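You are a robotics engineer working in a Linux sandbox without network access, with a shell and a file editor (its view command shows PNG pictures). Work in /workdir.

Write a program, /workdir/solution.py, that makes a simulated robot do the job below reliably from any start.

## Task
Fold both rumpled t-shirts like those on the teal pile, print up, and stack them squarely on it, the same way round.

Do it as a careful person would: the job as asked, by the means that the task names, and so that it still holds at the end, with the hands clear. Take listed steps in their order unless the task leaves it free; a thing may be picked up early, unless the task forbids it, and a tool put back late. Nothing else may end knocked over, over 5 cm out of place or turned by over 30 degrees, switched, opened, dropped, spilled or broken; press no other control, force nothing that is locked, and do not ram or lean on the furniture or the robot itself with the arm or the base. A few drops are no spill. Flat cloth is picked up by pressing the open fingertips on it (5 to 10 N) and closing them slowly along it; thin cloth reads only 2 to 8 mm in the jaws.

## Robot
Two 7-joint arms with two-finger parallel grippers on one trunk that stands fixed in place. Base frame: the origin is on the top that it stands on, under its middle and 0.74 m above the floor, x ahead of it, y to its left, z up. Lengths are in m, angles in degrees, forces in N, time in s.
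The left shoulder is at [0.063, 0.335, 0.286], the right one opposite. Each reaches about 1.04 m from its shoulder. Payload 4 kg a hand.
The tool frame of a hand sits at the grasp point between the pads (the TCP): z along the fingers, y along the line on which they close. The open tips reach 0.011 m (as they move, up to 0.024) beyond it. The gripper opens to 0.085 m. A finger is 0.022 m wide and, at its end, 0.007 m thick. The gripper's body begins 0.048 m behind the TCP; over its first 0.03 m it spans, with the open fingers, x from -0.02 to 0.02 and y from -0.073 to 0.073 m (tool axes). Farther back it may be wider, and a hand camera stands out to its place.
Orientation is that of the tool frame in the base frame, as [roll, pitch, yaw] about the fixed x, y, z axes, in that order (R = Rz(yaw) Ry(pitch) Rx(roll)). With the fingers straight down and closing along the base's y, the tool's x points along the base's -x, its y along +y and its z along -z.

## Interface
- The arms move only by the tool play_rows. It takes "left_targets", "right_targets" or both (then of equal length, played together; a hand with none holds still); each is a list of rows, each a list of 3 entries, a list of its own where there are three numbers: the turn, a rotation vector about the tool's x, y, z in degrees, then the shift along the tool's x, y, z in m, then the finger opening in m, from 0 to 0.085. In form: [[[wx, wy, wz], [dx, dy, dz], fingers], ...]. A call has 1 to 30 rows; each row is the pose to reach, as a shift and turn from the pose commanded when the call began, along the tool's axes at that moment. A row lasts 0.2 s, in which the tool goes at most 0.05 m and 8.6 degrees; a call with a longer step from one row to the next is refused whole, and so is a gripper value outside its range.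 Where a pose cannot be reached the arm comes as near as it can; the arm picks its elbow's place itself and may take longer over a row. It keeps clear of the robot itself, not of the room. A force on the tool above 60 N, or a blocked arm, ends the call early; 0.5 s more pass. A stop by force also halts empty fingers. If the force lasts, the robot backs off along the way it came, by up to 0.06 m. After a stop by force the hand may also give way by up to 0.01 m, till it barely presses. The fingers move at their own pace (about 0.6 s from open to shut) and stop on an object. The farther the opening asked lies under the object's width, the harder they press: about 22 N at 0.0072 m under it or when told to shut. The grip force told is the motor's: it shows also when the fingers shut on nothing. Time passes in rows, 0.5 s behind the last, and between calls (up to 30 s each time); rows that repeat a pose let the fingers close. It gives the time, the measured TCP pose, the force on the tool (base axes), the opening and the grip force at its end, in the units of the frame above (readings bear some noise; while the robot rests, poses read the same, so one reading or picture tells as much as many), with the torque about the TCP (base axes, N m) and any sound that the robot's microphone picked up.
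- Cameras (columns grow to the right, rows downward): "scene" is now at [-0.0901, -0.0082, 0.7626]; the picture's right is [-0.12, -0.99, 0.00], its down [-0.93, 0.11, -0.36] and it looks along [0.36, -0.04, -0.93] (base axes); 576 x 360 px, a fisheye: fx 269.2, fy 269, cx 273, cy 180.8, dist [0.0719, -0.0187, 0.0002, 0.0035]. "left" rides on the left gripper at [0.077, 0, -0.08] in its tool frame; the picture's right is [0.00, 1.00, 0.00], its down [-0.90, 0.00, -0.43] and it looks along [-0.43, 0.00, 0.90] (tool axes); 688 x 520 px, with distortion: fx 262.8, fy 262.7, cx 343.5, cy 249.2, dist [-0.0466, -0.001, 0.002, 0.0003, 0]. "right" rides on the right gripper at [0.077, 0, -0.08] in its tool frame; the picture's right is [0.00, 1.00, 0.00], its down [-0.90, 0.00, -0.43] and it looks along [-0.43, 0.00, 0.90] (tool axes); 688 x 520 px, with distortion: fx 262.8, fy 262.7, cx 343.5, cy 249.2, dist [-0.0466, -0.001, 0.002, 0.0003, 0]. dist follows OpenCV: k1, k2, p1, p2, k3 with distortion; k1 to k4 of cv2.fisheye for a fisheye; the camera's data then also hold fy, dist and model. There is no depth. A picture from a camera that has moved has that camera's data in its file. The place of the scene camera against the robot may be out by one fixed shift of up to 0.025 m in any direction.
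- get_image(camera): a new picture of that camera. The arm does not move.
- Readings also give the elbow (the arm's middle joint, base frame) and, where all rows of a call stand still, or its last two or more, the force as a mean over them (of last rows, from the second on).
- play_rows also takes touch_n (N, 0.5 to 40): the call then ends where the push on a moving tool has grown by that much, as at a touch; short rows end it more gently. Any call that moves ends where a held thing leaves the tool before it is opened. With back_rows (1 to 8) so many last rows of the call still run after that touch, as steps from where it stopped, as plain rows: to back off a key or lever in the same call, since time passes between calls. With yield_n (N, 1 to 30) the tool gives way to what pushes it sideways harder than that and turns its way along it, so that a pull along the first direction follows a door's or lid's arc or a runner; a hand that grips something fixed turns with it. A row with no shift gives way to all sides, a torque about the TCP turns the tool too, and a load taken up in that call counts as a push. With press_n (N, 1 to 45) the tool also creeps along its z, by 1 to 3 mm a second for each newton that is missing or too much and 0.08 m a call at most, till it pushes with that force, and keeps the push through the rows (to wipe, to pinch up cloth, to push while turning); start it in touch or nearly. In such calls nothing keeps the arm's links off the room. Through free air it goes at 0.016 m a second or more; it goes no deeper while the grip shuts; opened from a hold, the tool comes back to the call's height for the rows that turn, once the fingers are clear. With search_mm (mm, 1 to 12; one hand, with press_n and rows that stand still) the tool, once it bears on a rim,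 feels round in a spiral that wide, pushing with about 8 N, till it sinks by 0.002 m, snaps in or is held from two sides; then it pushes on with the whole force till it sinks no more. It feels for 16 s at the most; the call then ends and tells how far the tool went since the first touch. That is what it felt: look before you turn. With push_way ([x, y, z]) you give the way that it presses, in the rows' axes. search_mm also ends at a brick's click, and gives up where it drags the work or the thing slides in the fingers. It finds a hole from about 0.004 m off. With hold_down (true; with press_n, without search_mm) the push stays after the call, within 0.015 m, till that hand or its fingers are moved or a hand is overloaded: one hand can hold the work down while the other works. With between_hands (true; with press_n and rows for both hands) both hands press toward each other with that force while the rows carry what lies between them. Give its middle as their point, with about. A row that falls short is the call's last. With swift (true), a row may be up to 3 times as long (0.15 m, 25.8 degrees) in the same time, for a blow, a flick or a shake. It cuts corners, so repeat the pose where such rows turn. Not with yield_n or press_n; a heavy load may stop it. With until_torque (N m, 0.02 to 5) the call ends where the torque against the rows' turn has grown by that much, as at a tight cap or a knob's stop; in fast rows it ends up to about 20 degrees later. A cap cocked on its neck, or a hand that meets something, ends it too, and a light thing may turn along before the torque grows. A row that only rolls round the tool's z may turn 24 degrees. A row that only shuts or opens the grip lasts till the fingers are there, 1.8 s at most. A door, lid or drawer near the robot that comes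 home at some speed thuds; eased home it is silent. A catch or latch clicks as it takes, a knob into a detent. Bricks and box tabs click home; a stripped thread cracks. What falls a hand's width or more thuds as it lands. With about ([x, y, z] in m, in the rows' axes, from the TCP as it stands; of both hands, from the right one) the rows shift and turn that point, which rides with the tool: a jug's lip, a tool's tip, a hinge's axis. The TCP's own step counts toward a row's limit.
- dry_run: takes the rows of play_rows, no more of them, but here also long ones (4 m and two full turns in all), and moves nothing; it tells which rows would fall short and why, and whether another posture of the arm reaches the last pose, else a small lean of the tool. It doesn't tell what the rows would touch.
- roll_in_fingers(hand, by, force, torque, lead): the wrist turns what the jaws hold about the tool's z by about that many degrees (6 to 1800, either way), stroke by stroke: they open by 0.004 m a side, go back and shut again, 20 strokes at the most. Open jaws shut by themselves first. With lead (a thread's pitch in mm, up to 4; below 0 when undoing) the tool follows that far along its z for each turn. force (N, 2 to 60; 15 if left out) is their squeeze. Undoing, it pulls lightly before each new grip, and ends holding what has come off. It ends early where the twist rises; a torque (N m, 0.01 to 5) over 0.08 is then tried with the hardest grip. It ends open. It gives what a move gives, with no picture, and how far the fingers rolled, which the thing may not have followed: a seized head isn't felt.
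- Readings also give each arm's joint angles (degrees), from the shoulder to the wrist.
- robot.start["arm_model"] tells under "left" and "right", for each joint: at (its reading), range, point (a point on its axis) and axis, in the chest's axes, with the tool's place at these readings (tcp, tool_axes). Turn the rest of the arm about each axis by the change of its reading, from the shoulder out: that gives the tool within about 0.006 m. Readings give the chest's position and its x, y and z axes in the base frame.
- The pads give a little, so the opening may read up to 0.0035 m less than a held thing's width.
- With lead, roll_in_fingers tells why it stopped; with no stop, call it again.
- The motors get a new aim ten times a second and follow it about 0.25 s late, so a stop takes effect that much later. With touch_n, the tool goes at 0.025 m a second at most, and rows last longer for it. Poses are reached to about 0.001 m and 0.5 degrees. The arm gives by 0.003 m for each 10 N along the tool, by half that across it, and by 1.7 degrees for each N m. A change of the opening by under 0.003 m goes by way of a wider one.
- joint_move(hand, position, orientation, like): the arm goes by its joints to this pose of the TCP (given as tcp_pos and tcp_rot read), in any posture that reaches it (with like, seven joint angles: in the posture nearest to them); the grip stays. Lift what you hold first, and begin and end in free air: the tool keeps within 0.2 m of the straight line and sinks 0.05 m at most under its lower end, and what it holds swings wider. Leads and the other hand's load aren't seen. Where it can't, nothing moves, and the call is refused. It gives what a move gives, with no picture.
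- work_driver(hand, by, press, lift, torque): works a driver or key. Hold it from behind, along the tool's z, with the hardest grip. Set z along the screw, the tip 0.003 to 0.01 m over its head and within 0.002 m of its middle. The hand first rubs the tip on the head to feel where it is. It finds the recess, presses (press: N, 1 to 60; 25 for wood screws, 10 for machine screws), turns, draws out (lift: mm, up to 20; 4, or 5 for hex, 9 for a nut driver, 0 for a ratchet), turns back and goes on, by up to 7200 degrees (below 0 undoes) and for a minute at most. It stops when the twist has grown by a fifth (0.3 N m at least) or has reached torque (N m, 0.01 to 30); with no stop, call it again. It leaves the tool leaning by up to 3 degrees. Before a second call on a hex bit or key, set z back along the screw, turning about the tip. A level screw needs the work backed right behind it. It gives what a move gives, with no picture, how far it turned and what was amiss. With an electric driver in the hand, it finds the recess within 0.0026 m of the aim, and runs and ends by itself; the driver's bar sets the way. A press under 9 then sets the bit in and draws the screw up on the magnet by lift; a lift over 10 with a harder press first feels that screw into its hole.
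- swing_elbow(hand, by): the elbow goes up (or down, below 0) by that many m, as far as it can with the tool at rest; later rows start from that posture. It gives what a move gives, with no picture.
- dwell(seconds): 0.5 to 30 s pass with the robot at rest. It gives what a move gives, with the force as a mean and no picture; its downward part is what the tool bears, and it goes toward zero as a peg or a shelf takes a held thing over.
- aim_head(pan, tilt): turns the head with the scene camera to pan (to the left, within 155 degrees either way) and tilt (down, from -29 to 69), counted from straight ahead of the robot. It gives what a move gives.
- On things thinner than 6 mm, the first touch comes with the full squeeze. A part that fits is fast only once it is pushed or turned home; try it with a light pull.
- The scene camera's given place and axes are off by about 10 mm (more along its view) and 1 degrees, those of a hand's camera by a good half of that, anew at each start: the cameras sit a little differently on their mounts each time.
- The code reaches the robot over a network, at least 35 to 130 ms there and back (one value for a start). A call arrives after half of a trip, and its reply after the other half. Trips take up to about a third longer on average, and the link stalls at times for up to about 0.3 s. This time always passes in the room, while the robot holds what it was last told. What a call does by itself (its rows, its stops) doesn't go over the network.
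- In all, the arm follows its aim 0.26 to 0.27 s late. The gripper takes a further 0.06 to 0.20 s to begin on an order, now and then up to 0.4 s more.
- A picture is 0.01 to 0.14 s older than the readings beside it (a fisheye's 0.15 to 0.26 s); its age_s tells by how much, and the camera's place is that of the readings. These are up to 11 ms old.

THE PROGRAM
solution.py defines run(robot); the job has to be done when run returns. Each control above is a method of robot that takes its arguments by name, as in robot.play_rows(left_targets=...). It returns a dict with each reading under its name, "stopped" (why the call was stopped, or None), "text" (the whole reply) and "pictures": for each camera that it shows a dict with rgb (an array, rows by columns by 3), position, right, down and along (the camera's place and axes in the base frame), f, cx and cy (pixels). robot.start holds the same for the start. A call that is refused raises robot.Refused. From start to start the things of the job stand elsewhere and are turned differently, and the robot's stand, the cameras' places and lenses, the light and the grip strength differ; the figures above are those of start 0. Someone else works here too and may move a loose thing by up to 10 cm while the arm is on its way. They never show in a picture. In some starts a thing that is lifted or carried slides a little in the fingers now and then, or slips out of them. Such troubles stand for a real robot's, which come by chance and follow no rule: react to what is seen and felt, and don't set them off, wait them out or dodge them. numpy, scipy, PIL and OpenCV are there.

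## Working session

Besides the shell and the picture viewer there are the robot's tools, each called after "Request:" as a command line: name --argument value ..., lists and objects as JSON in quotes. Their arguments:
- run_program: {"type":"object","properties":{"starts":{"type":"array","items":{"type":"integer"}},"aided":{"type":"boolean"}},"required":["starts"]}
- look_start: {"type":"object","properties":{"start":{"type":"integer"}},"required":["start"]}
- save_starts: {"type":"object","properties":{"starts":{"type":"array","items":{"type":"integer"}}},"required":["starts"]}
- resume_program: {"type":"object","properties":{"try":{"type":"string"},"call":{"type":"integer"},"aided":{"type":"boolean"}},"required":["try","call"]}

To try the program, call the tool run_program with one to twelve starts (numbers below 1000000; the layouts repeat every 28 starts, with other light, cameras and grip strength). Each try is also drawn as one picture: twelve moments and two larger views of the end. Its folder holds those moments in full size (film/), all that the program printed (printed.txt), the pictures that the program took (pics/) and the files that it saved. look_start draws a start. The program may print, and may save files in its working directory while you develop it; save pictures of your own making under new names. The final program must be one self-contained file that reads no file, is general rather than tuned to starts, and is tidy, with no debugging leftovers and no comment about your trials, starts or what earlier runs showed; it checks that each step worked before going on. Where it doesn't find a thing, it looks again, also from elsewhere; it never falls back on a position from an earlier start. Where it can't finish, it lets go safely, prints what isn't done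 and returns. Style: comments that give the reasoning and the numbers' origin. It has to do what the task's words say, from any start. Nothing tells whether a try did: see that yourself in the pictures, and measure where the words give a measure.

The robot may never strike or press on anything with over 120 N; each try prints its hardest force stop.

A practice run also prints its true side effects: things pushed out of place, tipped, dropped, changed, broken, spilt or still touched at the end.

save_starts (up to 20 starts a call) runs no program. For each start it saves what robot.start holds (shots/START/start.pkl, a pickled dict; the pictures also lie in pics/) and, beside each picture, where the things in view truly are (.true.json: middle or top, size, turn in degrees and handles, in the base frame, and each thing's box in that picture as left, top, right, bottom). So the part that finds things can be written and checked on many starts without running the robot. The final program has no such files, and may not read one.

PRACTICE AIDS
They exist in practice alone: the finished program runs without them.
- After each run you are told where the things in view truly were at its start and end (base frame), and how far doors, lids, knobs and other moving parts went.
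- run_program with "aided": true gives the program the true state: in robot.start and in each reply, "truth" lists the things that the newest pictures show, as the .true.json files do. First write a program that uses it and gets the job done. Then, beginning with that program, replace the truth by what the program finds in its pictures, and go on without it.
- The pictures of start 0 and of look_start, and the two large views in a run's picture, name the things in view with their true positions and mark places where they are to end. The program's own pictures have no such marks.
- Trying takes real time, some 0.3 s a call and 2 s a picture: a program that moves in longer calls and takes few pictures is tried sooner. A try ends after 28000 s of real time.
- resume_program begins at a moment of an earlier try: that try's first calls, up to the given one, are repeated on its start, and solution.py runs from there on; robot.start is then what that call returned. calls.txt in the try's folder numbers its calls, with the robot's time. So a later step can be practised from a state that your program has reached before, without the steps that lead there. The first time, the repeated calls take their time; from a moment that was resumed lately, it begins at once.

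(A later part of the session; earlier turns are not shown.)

```bash
cd /workdir; SKIP=2 W=140 H=150 python3 dev/sheet.py /tmp/a.png 9 runs/024_start25 runs/024_start33; for s in 25 33; do grep -E "STEP|PINCH|PRINT|PILE|SLEEVE" runs/024_start$s/log.txt | sed 's/STATE.*//' | cut -c1-150 | grep -E "STEP|PRINT|PILE"; done
```

```text
PILE [0.443, -0.2, -0.014, 0.188, 0.17]
STEP rumpled v02_rumpled.png call=18 t=29.8 area=0.058 print=0.0015 
STEP open v03_open.png call=29 t=55.3 area=0.081 print=0.0000 
STEP flat v04_flat.png call=39 t=77.9 area=0.105 print=0.0000 
STEP drawn1 v05_drawn1.png call=47 t=94.6 area=0.109 print=0.0000 
STEP drawn2 v06_drawn2.png call=55 t=109.6 area=0.110 print=0.0000 
STEP flats v07_flats.png call=63 t=126.5 area=0.090 print=0.0000 
STEP flatss v08_flatss.png call=71 t=142.5 area=0.063 print=0.0000 
STEP foldedss v09_foldedss.png call=79 t=160.8 area=0.035 print=0.0059 
PILE [0.443, -0.2, -0.069, 0.188, 0.17]
PILE [0.451, -0.197, 1.758, 0.19, 0.217]
STEP rumpled v12_rumpled.png call=92 t=189.7 area=0.062 print=0.0002 
PRINT Setback: an arm fell short of its goal.
STEP rumpled v13_rumpled.png call=99 t=209.9 area=0.062 print=0.0002 
STEP open v14_open.png call=110 t=244.9 area=0.062 print=0.0000 
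STEP open v15_open.png call=120 t=271.4 area=0.042 print=0.0000 
STEP flat v16_flat.png call=131 t=296.9 area=0.066 print=0.0056 
STEP open v17_open.png call=141 t=319.8 area=0.075 print=0.0000 
STEP flat v18_flat.png call=151 t=342.6 area=0.102 print=0.0000 
STEP drawn1 v19_drawn1.png call=159 t=357.6 area=0.104 print=0.0000 
STEP drawn2 v20_drawn2.png call=167 t=371.9 area=0.106 print=0.0000 
STEP drawn3 v21_drawn3.png call=175 t=387.7 area=0.109 print=0.0000 
STEP drawn4 v22_drawn4.png call=183 t=402.8 area=0.108 print=0.0000 
STEP flats v23_flats.png call=191 t=419.6 area=0.082 print=0.0000 
STEP flatss v24_flatss.png call=199 t=435.3 area=0.061 print=0.0000 
STEP foldedss v25_foldedss.png call=207 t=453.7 area=0.032 print=0.0063 
PILE [0.451, -0.198, 1.625, 0.189, 0.216]
PILE [0.453, -0.2, -0.228, 0.178, 0.205]
PRINT Not done: shirt 1 is not folded to the pile's size.
PILE [0.441, -0.147, -0.511, 0.184, 0.166]
STEP rumpled v02_rumpled.png call=17 t=29.5 area=0.060 print=0.0015 
STEP open v03_open.png call=27 t=52.4 area=0.077 print=0.0000 
STEP flat v04_flat.png call=37 t=75.4 area=0.094 print=0.0000 
STEP drawn1 v05_drawn1.png call=46 t=99.4 area=0.112 print=0.0000 
STEP drawn2 v06_drawn2.png call=54 t=115.3 area=0.114 print=0.0000 
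STEP drawn3 v07_drawn3.png call=62 t=133.5 area=0.115 print=0.0000 
STEP drawn4 v08_drawn4.png call=70 t=149.2 area=0.115 print=0.0000 
STEP flats v09_flats.png call=78 t=166.2 area=0.087 print=0.0000 
STEP flatss v10_flatss.png call=86 t=183.6 area=0.062 print=0.0000 
STEP foldedss v11_foldedss.png call=94 t=201.7 area=0.032 print=0.0068 
PILE [0.441, -0.146, -0.0, 0.184, 0.166]
PILE [0.441, -0.145, 1.115, 0.176, 0.175]
STEP rumpled v14_rumpled.png call=108 t=229.6 area=0.062 print=0.0000 
STEP open v15_open.png call=120 t=273.9 area=0.062 print=0.0000 
STEP open v16_open.png call=130 t=297.4 area=0.050 print=0.0000 
STEP flat v17_flat.png call=140 t=320.0 area=0.081 print=0.0000 
STEP open v18_open.png call=150 t=342.8 area=0.098 print=0.0000 
STEP flat v19_flat.png call=162 t=367.3 area=0.104 print=0.0000 
STEP drawn1 v20_drawn1.png call=170 t=384.0 area=0.101 print=0.0000 
STEP drawn2 v21_drawn2.png call=178 t=398.6 area=0.102 print=0.0000 
STEP drawn3 v22_drawn3.png call=186 t=414.8 area=0.101 print=0.0000 
STEP drawn4 v23_drawn4.png call=194 t=429.8 area=0.104 print=0.0000 
STEP flats v24_flats.png call=202 t=445.6 area=0.086 print=0.0000 
STEP flatss v25_flatss.png call=210 t=460.9 area=0.083 print=0.0000 
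STEP flatss v26_flatss.png call=218 t=478.2 area=0.075 print=0.0000 
STEP flatss v27_flatss.png call=226 t=494.0 area=0.075 print=0.0000 
STEP flatss v28_flatss.png call=234 t=510.6 area=0.074 print=0.0000 
STEP foldedss v29_foldedss.png call=242 t=530.1 area=0.039 print=0.0000 
STEP open v30_open.png call=253 t=560.0 area=0.039 print=0.0023 
STEP open v31_open.png call=264 t=587.7 area=0.027 print=0.0002 
STEP flat v32_flat.png call=274 t=609.9 area=0.046 print=0.0000 
PRINT Setback: stopped in row 2 (left hand): the held thing left the tool; the commanded pose is now the measured one.
STEP flat v33_flat.png call=284 t=636.3 area=0.046 print=0.0000 
STEP open v34_open.png call=294 t=668.8 area=0.111 print=0.0000 
STEP flat v35_flat.png call=304 t=693.2 area=0.107 print=0.0000 
STEP open v36_open.png call=314 t=717.6 area=0.110 print=0.0000 
```

View /tmp/a.png

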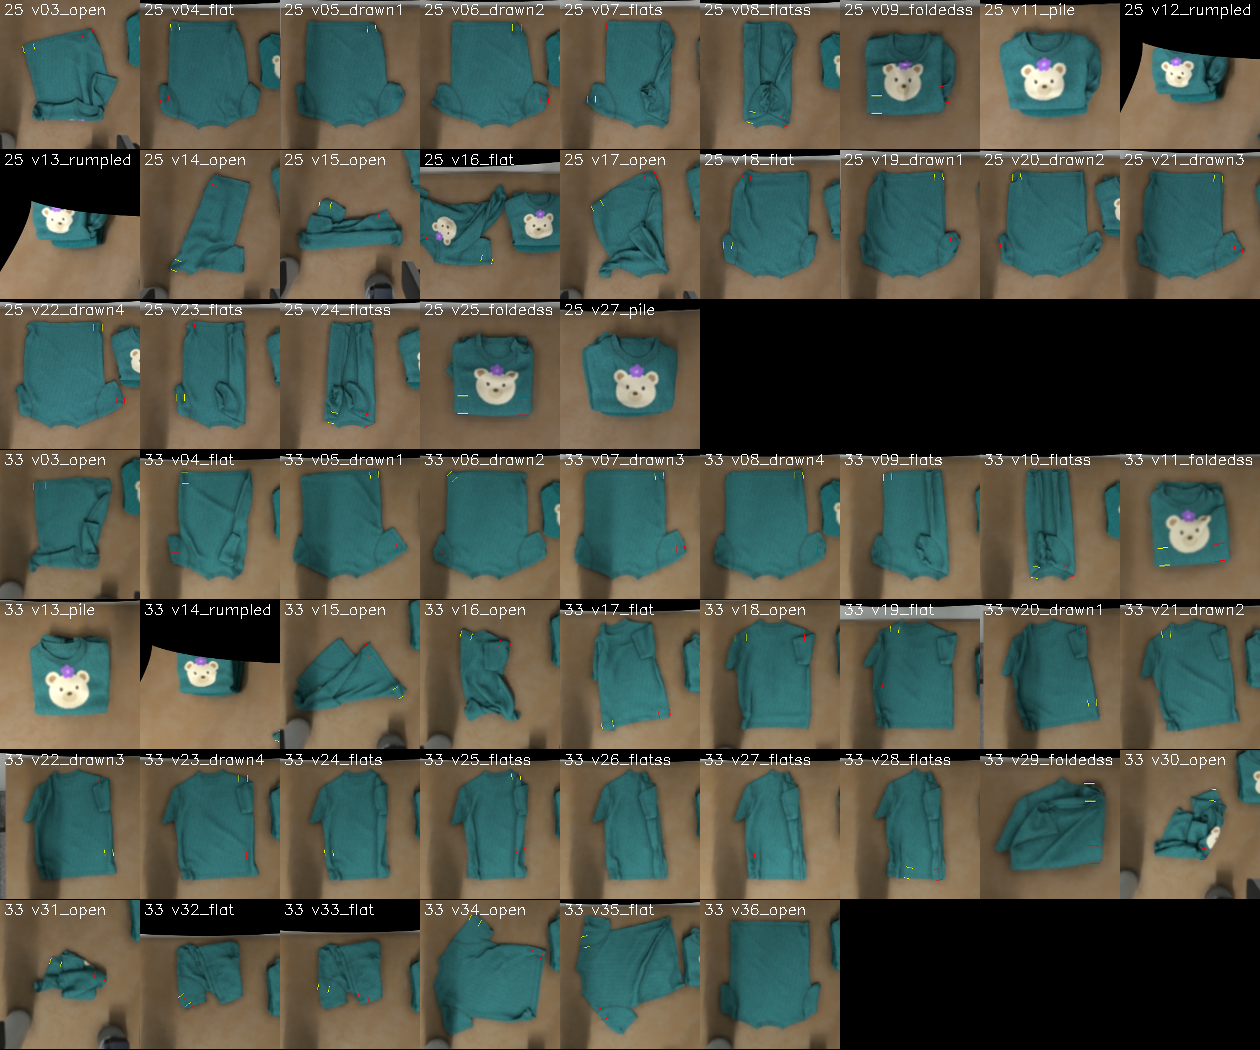

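```bash
cd /workdir; W=315 H=330 python3 dev/sheet.py /tmp/a.png 4 runs/024_start25/v0[6789]* runs/024_start25/v11* runs/024_start25/v2[457]*; grep -A60 "STEP drawn2 v06" runs/024_start25/log.txt | grep -E "STEP|PINCH|FIT|SLEEVE" | sed 's/STATE.*//' | cut -c1-150 | head -24
```

```text
STEP drawn2 v06_drawn2.png call=55 t=109.6 area=0.110 print=0.0000 
FIT [0.394, 0.082, -0.192, 0.364, 0.284] mean [-1, -3, 10, 9] abs [2, 7, 10, 16]
FIT [0.383, 0.083, 0.025, 0.0, 0.0] mean [-2, 0, -3, -10] abs [2, 1, 8, 10]
SLEEVE 1 0.89
SLEEVE -1 1.01
PINCH drawn2 [[0.298, -0.109, 180.025, 0.0, 0.0], [0.558, -0.011, 180.025, 10.0, 0.0]] w [3.5, 4.8]
STEP flats v07_flats.png call=63 t=126.5 area=0.090 print=0.0000 
FIT [0.28, 0.132, -13.564, 0.108, 0.291] mean [58, 1, 0, 0] abs [58, 4, 3, 2]
FIT [0.387, 0.076, -1.064, 0.0, 0.0] mean [-4, -1, -42, -9] abs [4, 1, 42, 9]
FIT [0.388, 0.072, 0.216, 0.0, 0.0] mean [-2, 2, 4, -7] abs [2, 2, 5, 7]
PINCH flats [[0.304, 0.268, 180.216, -5.0, 0.0], [0.563, 0.198, 180.216, 15.0, 0.0]] w [3.5, 3.6]
STEP flatss v08_flatss.png call=71 t=142.5 area=0.063 print=0.0000 
FIT [0.464, 0.074, -0.809, -0.241, 0.173] mean [49, 0, 0, 2] abs [49, 1, 1, 4]
FIT [0.389, 0.108, 5.151, 0.0, 0.0] mean [-17, -93, -9, -16] abs [17, 93, 11, 17]
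FIT [0.389, 0.04, -7.986, 0.0, 0.0] mean [-9, -7, -33, -7] abs [9, 8, 33, 7]
FIT [0.391, 0.098, 9.107, 0.0, 0.0] mean [-7, -23, -13, -11] abs [7, 23, 14, 11]
FIT [0.393, 0.075, -0.543, 0.0, 0.0] mean [-2, 0, 2, -8] abs [2, 1, 3, 8]
PINCH flatss [[0.244, 0.134, 253.715, 5.0, 4.0], [0.231, 0.017, 103.715, -5.0, -4.0]] w [5.6, 7.1]
STEP foldedss v09_foldedss.png call=79 t=160.8 area=0.035 print=0.0059 
FIT [0.479, 0.063, 1.412, 0.182, 0.2] mean [0, 0, 0, -4] abs [1, 2, 1, 6]
FIT [0.443, -0.2, -0.069, 0.188, 0.17] mean [0, 0, 1, 0] abs [2, 2, 3, 1]
FIT [0.476, 0.058, 0.761, 0.174, 0.204] mean [0, -1, 0, -3] abs [2, 2, 1, 5]
PINCH foldedss [[0.41, 0.139, 271.412, 0.0, 4.0], [0.433, -0.016, 91.412, 0.0, -4.0]] w [7.6, 4.3]
FIT [0.451, -0.197, 1.758, 0.19, 0.217] mean [-1, -2, 0, -5] abs [3, 3, 5, 7]
```

View /tmp/a.png

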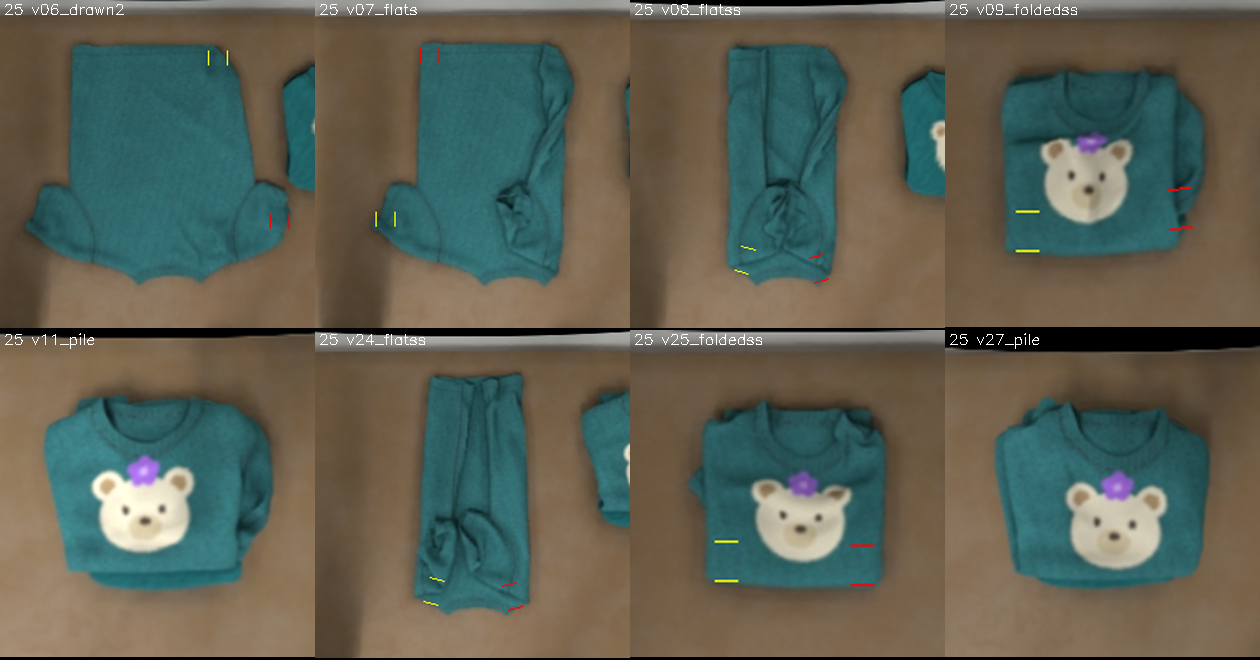

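```bash
cd /workdir; cat > /tmp/b.py <<'EOF'
import glob,cv2,numpy as np,re,sys
T=[]
for d in sorted(glob.glob('runs/017_start*')+glob.glob('runs/024_start*')):
    vs=sorted(glob.glob(d+'/v*.png'))
    ks=[i for i,f in enumerate(vs) if 'rumpled' in f and i>3 and 'open' in vs[i+1]]
    i=ks[0]
    for f,(cx,cy) in ((vs[i],(0.22,-0.56)),(vs[i+1],(0.36,0.1))):
        im=np.pad(cv2.imread(f),((100,100),(100,100),(0,0))); px=int((-0.9+0.002*709-cy)/0.002)+100; py=int((-0.12+0.002*419-cx)/0.002)+100; q=125
        c=cv2.resize(im[py-q:py+q,px-q:px+q],(215,215),interpolation=cv2.INTER_AREA); cv2.putText(c,d[5:].replace('start','')+' '+f.split('/')[-1][:-4],(3,14),0,0.45,(255,255,255),1); T.append(c)
while len(T)%6: T.append(0*T[0])
cv2.imwrite('/tmp/a.png',np.vstack([np.hstack(T[i:i+6]) for i in range(0,len(T),6)]))
EOF
python3 /tmp/b.py; grep -A14 "STEP rumpled v12" runs/024_start25/log.txt | sed 's/STATE.*//' | cut -c1-260
```

```text
STEP rumpled v12_rumpled.png call=92 t=189.7 area=0.062 print=0.0002 
FIT [0.227, -0.567, -125.063, 0.0, 0.0] mean [-6, -33, -13, -68] abs [15, 36, 14, 68]
 #93 t=195.4 real=1189  |l20 [0.246 -0.327 0.207] F[0.5 0.0 -0.4] w=49.5 g=0 j[68 56 -23 37 20 84 -7] |r20 [0.309 -0.651 0.204] F[0.0 1.2 -0.2] w=49.1 g=0 j[-14 27 60 106 -31 64 107]
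     !! left hand out of reach, approached as far as the arm can: row 12 (row 12: the arm would meet the other arm; short by 0.009 m and 1.0 degrees)
PRINT Setback: an arm fell short of its goal.
 #94 t=199.7 real=1192  |l12 [0.33 0.085 0.443] F[-0.8 -0.5 0.2] w=85.0 g=0 j[38 5 -8 77 4 95 -45] |r12 [0.391 -0.2 0.293] F[-0.4 0.3 0.3] w=85.3 g=0 j[60 5 41 106 -1 66 -19]
 #95 t=203.3 real=1196 hand=right position=[0.3909, -0.2004, 0.2926] orientation=[179.8, -5.0, 0.2] like=[24.155704351680757, 4.464955760536387, 0.0, 104.6827224974596, 0.0, 70.85232174200402, -24.155704351680754] |l0 [0.33 0.085 0.443] F[-1.2 0.1 -0.3] w=85.0
 #97 t=207.3 real=1200  |l11 [0.329 0.086 0.443] F[0.3 0.4 0.2] w=85.0 g=0 j[38 4 -8 77 4 95 -45] |r11 [0.242 -0.596 0.444] F[-0.6 0.4 0.4] w=85.3 g=0 j[-12 4 44 79 2 102 57]
 #98 t=209.9 real=1202 hand=right position=[0.2416, -0.5964, 0.4436] orientation=[-179.9, 5.0, 0.1] like=[-51.8085974475849, 3.1036410424283085, 0.0, 78.4084648214713, 0.0, 98.4878941361004, 51.8085974475849] |l0 [0.329 0.086 0.443] F[0.5 0.0 0.5] w=85.0 g=0 j
PROGRESS Progress(stage='rumpled', drawings=0, sides_in=frozenset())
STEP rumpled v13_rumpled.png call=99 t=209.9 area=0.062 print=0.0002 
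FIT [0.229, -0.568, -123.743, 0.0, 0.0] mean [-7, -34, -10, -68] abs [18, 37, 13, 68]
 #100 t=217.7 real=1216  |l22 [0.222 -0.438 0.079] F[-0.1 0.3 0.2] w=40.3 g=0 j[71 72 -27 28 22 68 13] |r22 [0.323 -0.664 0.079] F[0.7 0.5 -0.3] w=40.3 g=0 j[-42 34 19 110 -25 40 -77]
 #101 t=219.1 real=1225  |l3 [0.222 -0.436 0.029] F[-0.1 -0.1 -1.2] w=40.3 g=0 j[70 75 -26 31 22 62 12] |r3 [0.323 -0.664 0.028] F[0.4 0.1 0.1] w=40.3 g=0 j[-45 40 16 112 -29 32 -72]
 #102 t=221.6 real=1256 press_n=7.0 |l9 [0.222 -0.441 0.028] F[0.7 -0.9 6.9] w=4.1 g=25 j[71 76 -26 29 22 62 12] |r9 [0.324 -0.664 0.027] F[0.7 0.0 5.7] w=4.9 g=4 j[-44 40 16 112 -30 32 -73]
```

View /tmp/a.png

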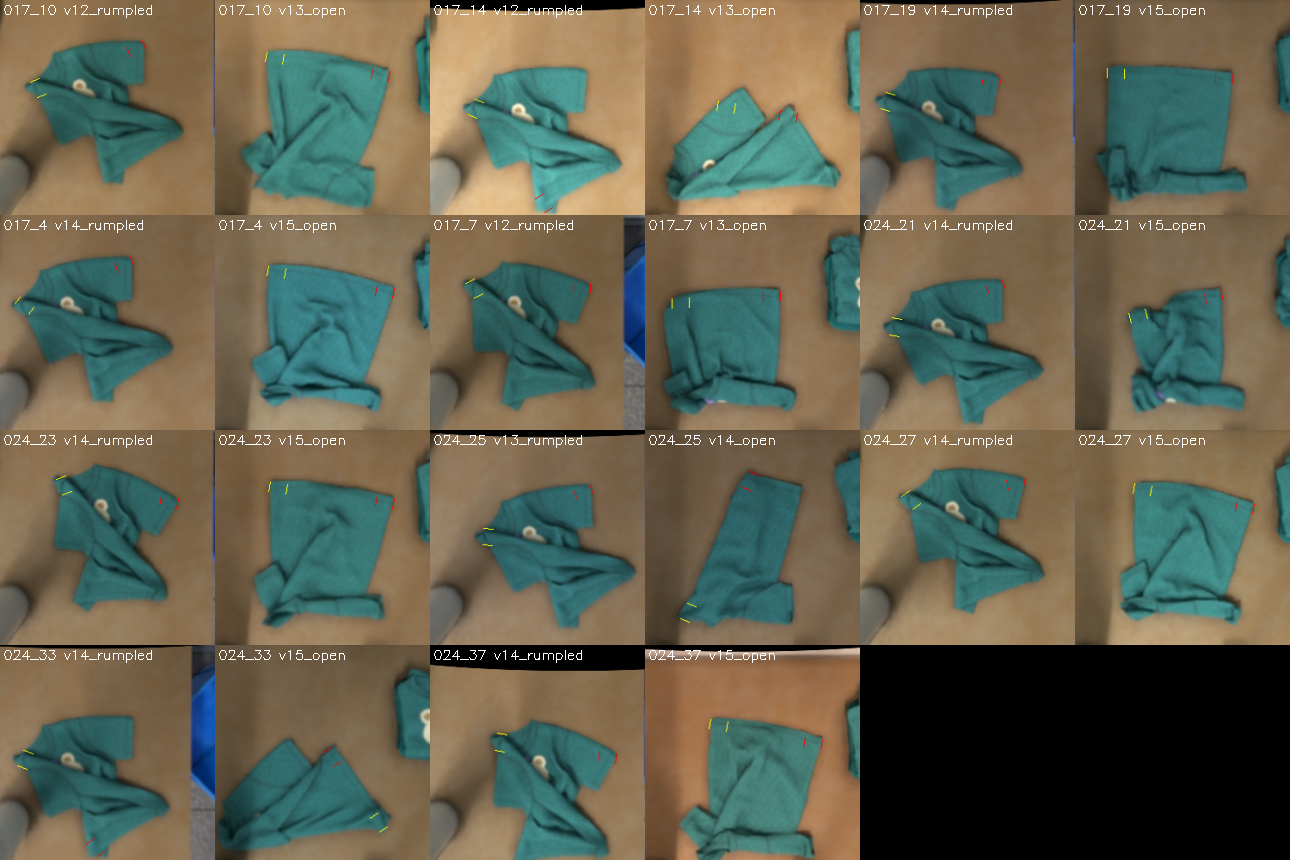

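```bash
cd /workdir; python3 - <<'EOF'
import glob,os
fs=[]
for s in (21,23,27,37):
    vs=sorted(glob.glob(f'runs/024_start{s}/v*.png'))
    for i,f in enumerate(vs):
        if 'folded' in f: fs+=[vs[i-3],vs[i-1],f,vs[i+2]]
os.system('W=158 H=190 python3 dev/sheet.py /tmp/a.png 8 '+' '.join(fs))
EOF
for s in 21 23 27 37; do echo $s $(grep -E "^STEP" runs/024_start$s/log.txt | awk '{print $2}'); grep -E "^PILE|STEP folded" runs/024_start$s/log.txt | sed 's/STATE.*//'; done
```

```text
21 rumpled open flat drawn1 drawn2 drawn3 drawn4 flats flatss foldedss rumpled open flat drawn1 drawn2 flats flatss foldedss
PILE [0.441, -0.199, 1.419, 0.186, 0.17]
STEP foldedss v11_foldedss.png call=95 t=209.8 area=0.033 print=0.0064 
PILE [0.441, -0.199, 0.197, 0.187, 0.169]
PILE [0.452, -0.206, -6.798, 0.198, 0.197]
STEP foldedss v21_foldedss.png call=172 t=388.1 area=0.032 print=0.0068 
PILE [0.453, -0.206, -6.038, 0.199, 0.198]
PILE [0.451, -0.202, -1.516, 0.183, 0.192]
23 rumpled open flat drawn1 drawn2 drawn3 drawn4 flats flatss foldedss rumpled open flat drawn1 drawn2 flats flatss foldedss
PILE [0.442, -0.196, 0.207, 0.184, 0.166]
STEP foldedss v11_foldedss.png call=94 t=210.9 area=0.032 print=0.0066 
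PILE [0.442, -0.196, 0.946, 0.183, 0.166]
PILE [0.446, -0.194, 0.955, 0.177, 0.179]
STEP foldedss v21_foldedss.png call=169 t=378.2 area=0.032 print=0.0069 
PILE [0.446, -0.193, 0.706, 0.177, 0.18]
PILE [0.448, -0.194, 1.854, 0.177, 0.178]
27 rumpled open flat drawn1 drawn2 drawn3 drawn4 flats flatss foldedss rumpled open flat drawn1 drawn2 flats flatss foldedss
PILE [0.441, -0.198, 0.316, 0.188, 0.17]
STEP foldedss v11_foldedss.png call=92 t=196.8 area=0.033 print=0.0068 
PILE [0.441, -0.198, 0.725, 0.187, 0.171]
PILE [0.446, -0.194, 2.784, 0.182, 0.184]
STEP foldedss v21_foldedss.png call=167 t=370.1 area=0.032 print=0.0068 
PILE [0.446, -0.194, 3.102, 0.183, 0.184]
PILE [0.445, -0.199, -3.777, 0.183, 0.19]
37 rumpled open flat drawn1 drawn2 drawn3 drawn4 flats flatss foldedss rumpled open flat drawn1 drawn2 drawn3 drawn4 flats flatss foldedss
PILE [0.392, -0.196, 0.208, 0.185, 0.167]
STEP foldedss v11_foldedss.png call=96 t=204.1 area=0.032 print=0.0068 
PILE [0.392, -0.196, 0.856, 0.185, 0.168]
PILE [0.397, -0.195, 1.037, 0.182, 0.177]
STEP foldedss v23_foldedss.png call=188 t=405.5 area=0.033 print=0.0070 
PILE [0.397, -0.195, 1.041, 0.182, 0.177]
PILE [0.395, -0.199, -0.682, 0.179, 0.187]
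```

View /tmp/a.png

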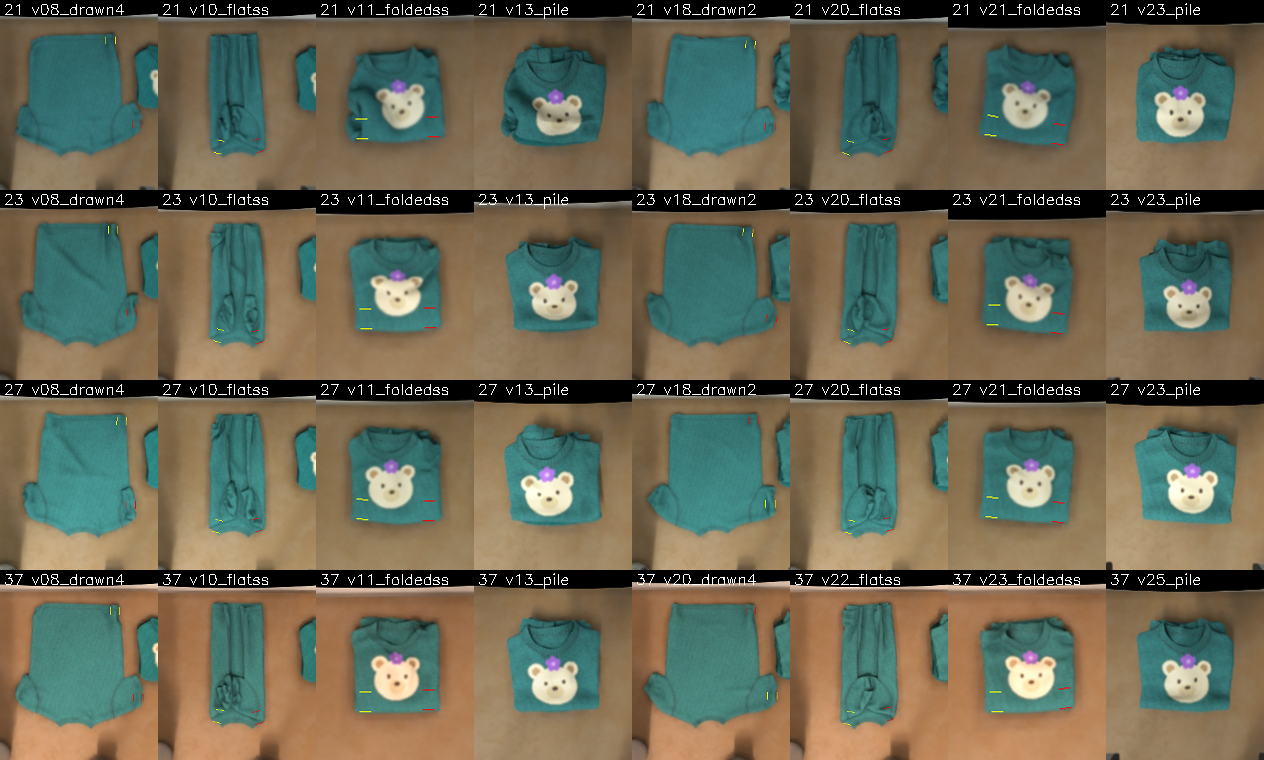

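```bash
cd /workdir; W=315 H=330 python3 dev/sheet.py /tmp/a.png 4 runs/024_start21/v09* runs/024_start21/v1[013]* runs/024_start23/v1[013]* runs/024_start23/v23*; grep -A30 "STEP flatss v10" runs/024_start21/log.txt | grep -E "STEP|PINCH|#" | sed 's/STATE.*//; s/j\[[^]]*\]//g' | cut -c1-200 | head -20
```

```text
STEP flatss v10_flatss.png call=87 t=191.0 area=0.061 print=0.0000 
 #88 t=195.8 real=1045  |l14 [0.223 0.127 0.078] F[-0.2 0.5 0.5] w=40.1 g=0  |r14 [0.233 -0.002 0.075] F[-0.8 -1.4 0.1] w=40.8 g=0 
 #90 t=197.5 real=1056  |l2 [0.228 0.124 0.033] F[0.1 0.2 0.2] w=40.1 g=0  |r2 [0.232 0.002 0.029] F[-0.7 -0.8 0.3] w=40.8 g=0 
 #91 t=200.4 real=1099 press_n=7.0 |l9 [0.23 0.124 0.027] F[0.5 -0.1 8.1] w=2.9 g=8  |r9 [0.234 0.005 0.028] F[0.7 2.1 7.7] w=4.8 g=44 
PINCH flatss [[0.23, 0.127, 257.819, 5.0, 4.0], [0.234, 0.004, 107.819, -5.0, -4.0]] w [2.9, 4.8]
 #92 t=203.9 real=1171  |l13 [0.536 0.142 0.039] F[-0.1 -1.4 0.6] w=2.9 g=7  |r13 [0.538 0.016 0.039] F[-0.5 1.9 2.4] w=4.7 g=44 
 #93 t=205.8 real=1192  |l4 [0.535 0.143 0.089] F[0.3 1.0 -0.5] w=34.6 g=0  |r4 [0.54 0.014 0.089] F[0.1 -0.3 -0.3] w=35.6 g=0 
 #94 t=209.8 real=1196  |l16 [0.326 0.084 0.444] F[-0.5 -0.1 0.4] w=85.0 g=0  |r16 [0.392 -0.197 0.296] F[-0.4 -0.1 0.2] w=85.0 g=0 
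STEP foldedss v11_foldedss.png call=95 t=209.8 area=0.033 print=0.0064 
 #96 t=211.3 real=1200  |l1 [0.33 0.087 0.444] F[-0.8 0.0 0.6] w=85.0 g=0  |r1 [0.389 -0.199 0.296] F[0.2 -0.4 -0.6] w=85.0 g=0 
 #98 t=216.1 real=1207  |l15 [0.405 0.147 0.078] F[0.5 0.4 -0.7] w=40.5 g=0  |r15 [0.411 -0.001 0.08] F[0.1 0.6 0.9] w=39.6 g=0 
 #100 t=217.9 real=1223  |l3 [0.406 0.143 0.03] F[0.7 0.0 2.9] w=40.5 g=0  |r3 [0.41 -0.001 0.03] F[0.5 0.4 1.2] w=40.2 g=1 
 #101 t=220.3 real=1278 press_n=7.0 |l9 [0.407 0.143 0.03] F[0.6 0.0 7.2] w=8.0 g=23  |r9 [0.411 -0.0 0.032] F[-0.9 -0.8 8.6] w=7.2 g=40 
PINCH foldedss [[0.408, 0.142, 274.021, 0.0, 4.0], [0.412, -0.001, 94.021, 0.0, -4.0]] w [8.0, 7.2]
 #102 t=226.0 real=1407  |l24 [0.39 -0.128 0.074] F[0.7 0.1 0.7] w=7.7 g=22  |r24 [0.381 -0.271 0.075] F[0.8 -0.2 4.1] w=6.7 g=39 
 #103 t=228.0 real=1441  |l4 [0.39 -0.129 0.123] F[0.9 -0.7 -0.1] w=34.6 g=0  |r4 [0.38 -0.27 0.125] F[-0.4 0.1 -0.7] w=34.9 g=0 
 #104 t=231.4 real=1446  |l14 [0.331 0.086 0.443] F[0.2 0.3 -0.5] w=85.3 g=0  |r14 [0.39 -0.2 0.294] F[-0.9 0.2 0.1] w=85.4 g=0 
 #107 t=234.9 real=1453  |l10 [0.331 0.086 0.443] F[0.1 0.7 -0.3] w=85.3 g=0  |r10 [0.244 -0.533 0.445] F[0.3 0.0 -0.4] w=85.4 g=0 
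 #108 t=238.3 real=1455 hand=right position=[0.2436, -0.5334, 0.4448] orientation=[-179.8, 0.1, -0.2] like=[-47.766721581156105, -5.532797586477833, 0.0, 86.39262550966599, 0.0, 99.14017207681184, 47.
```

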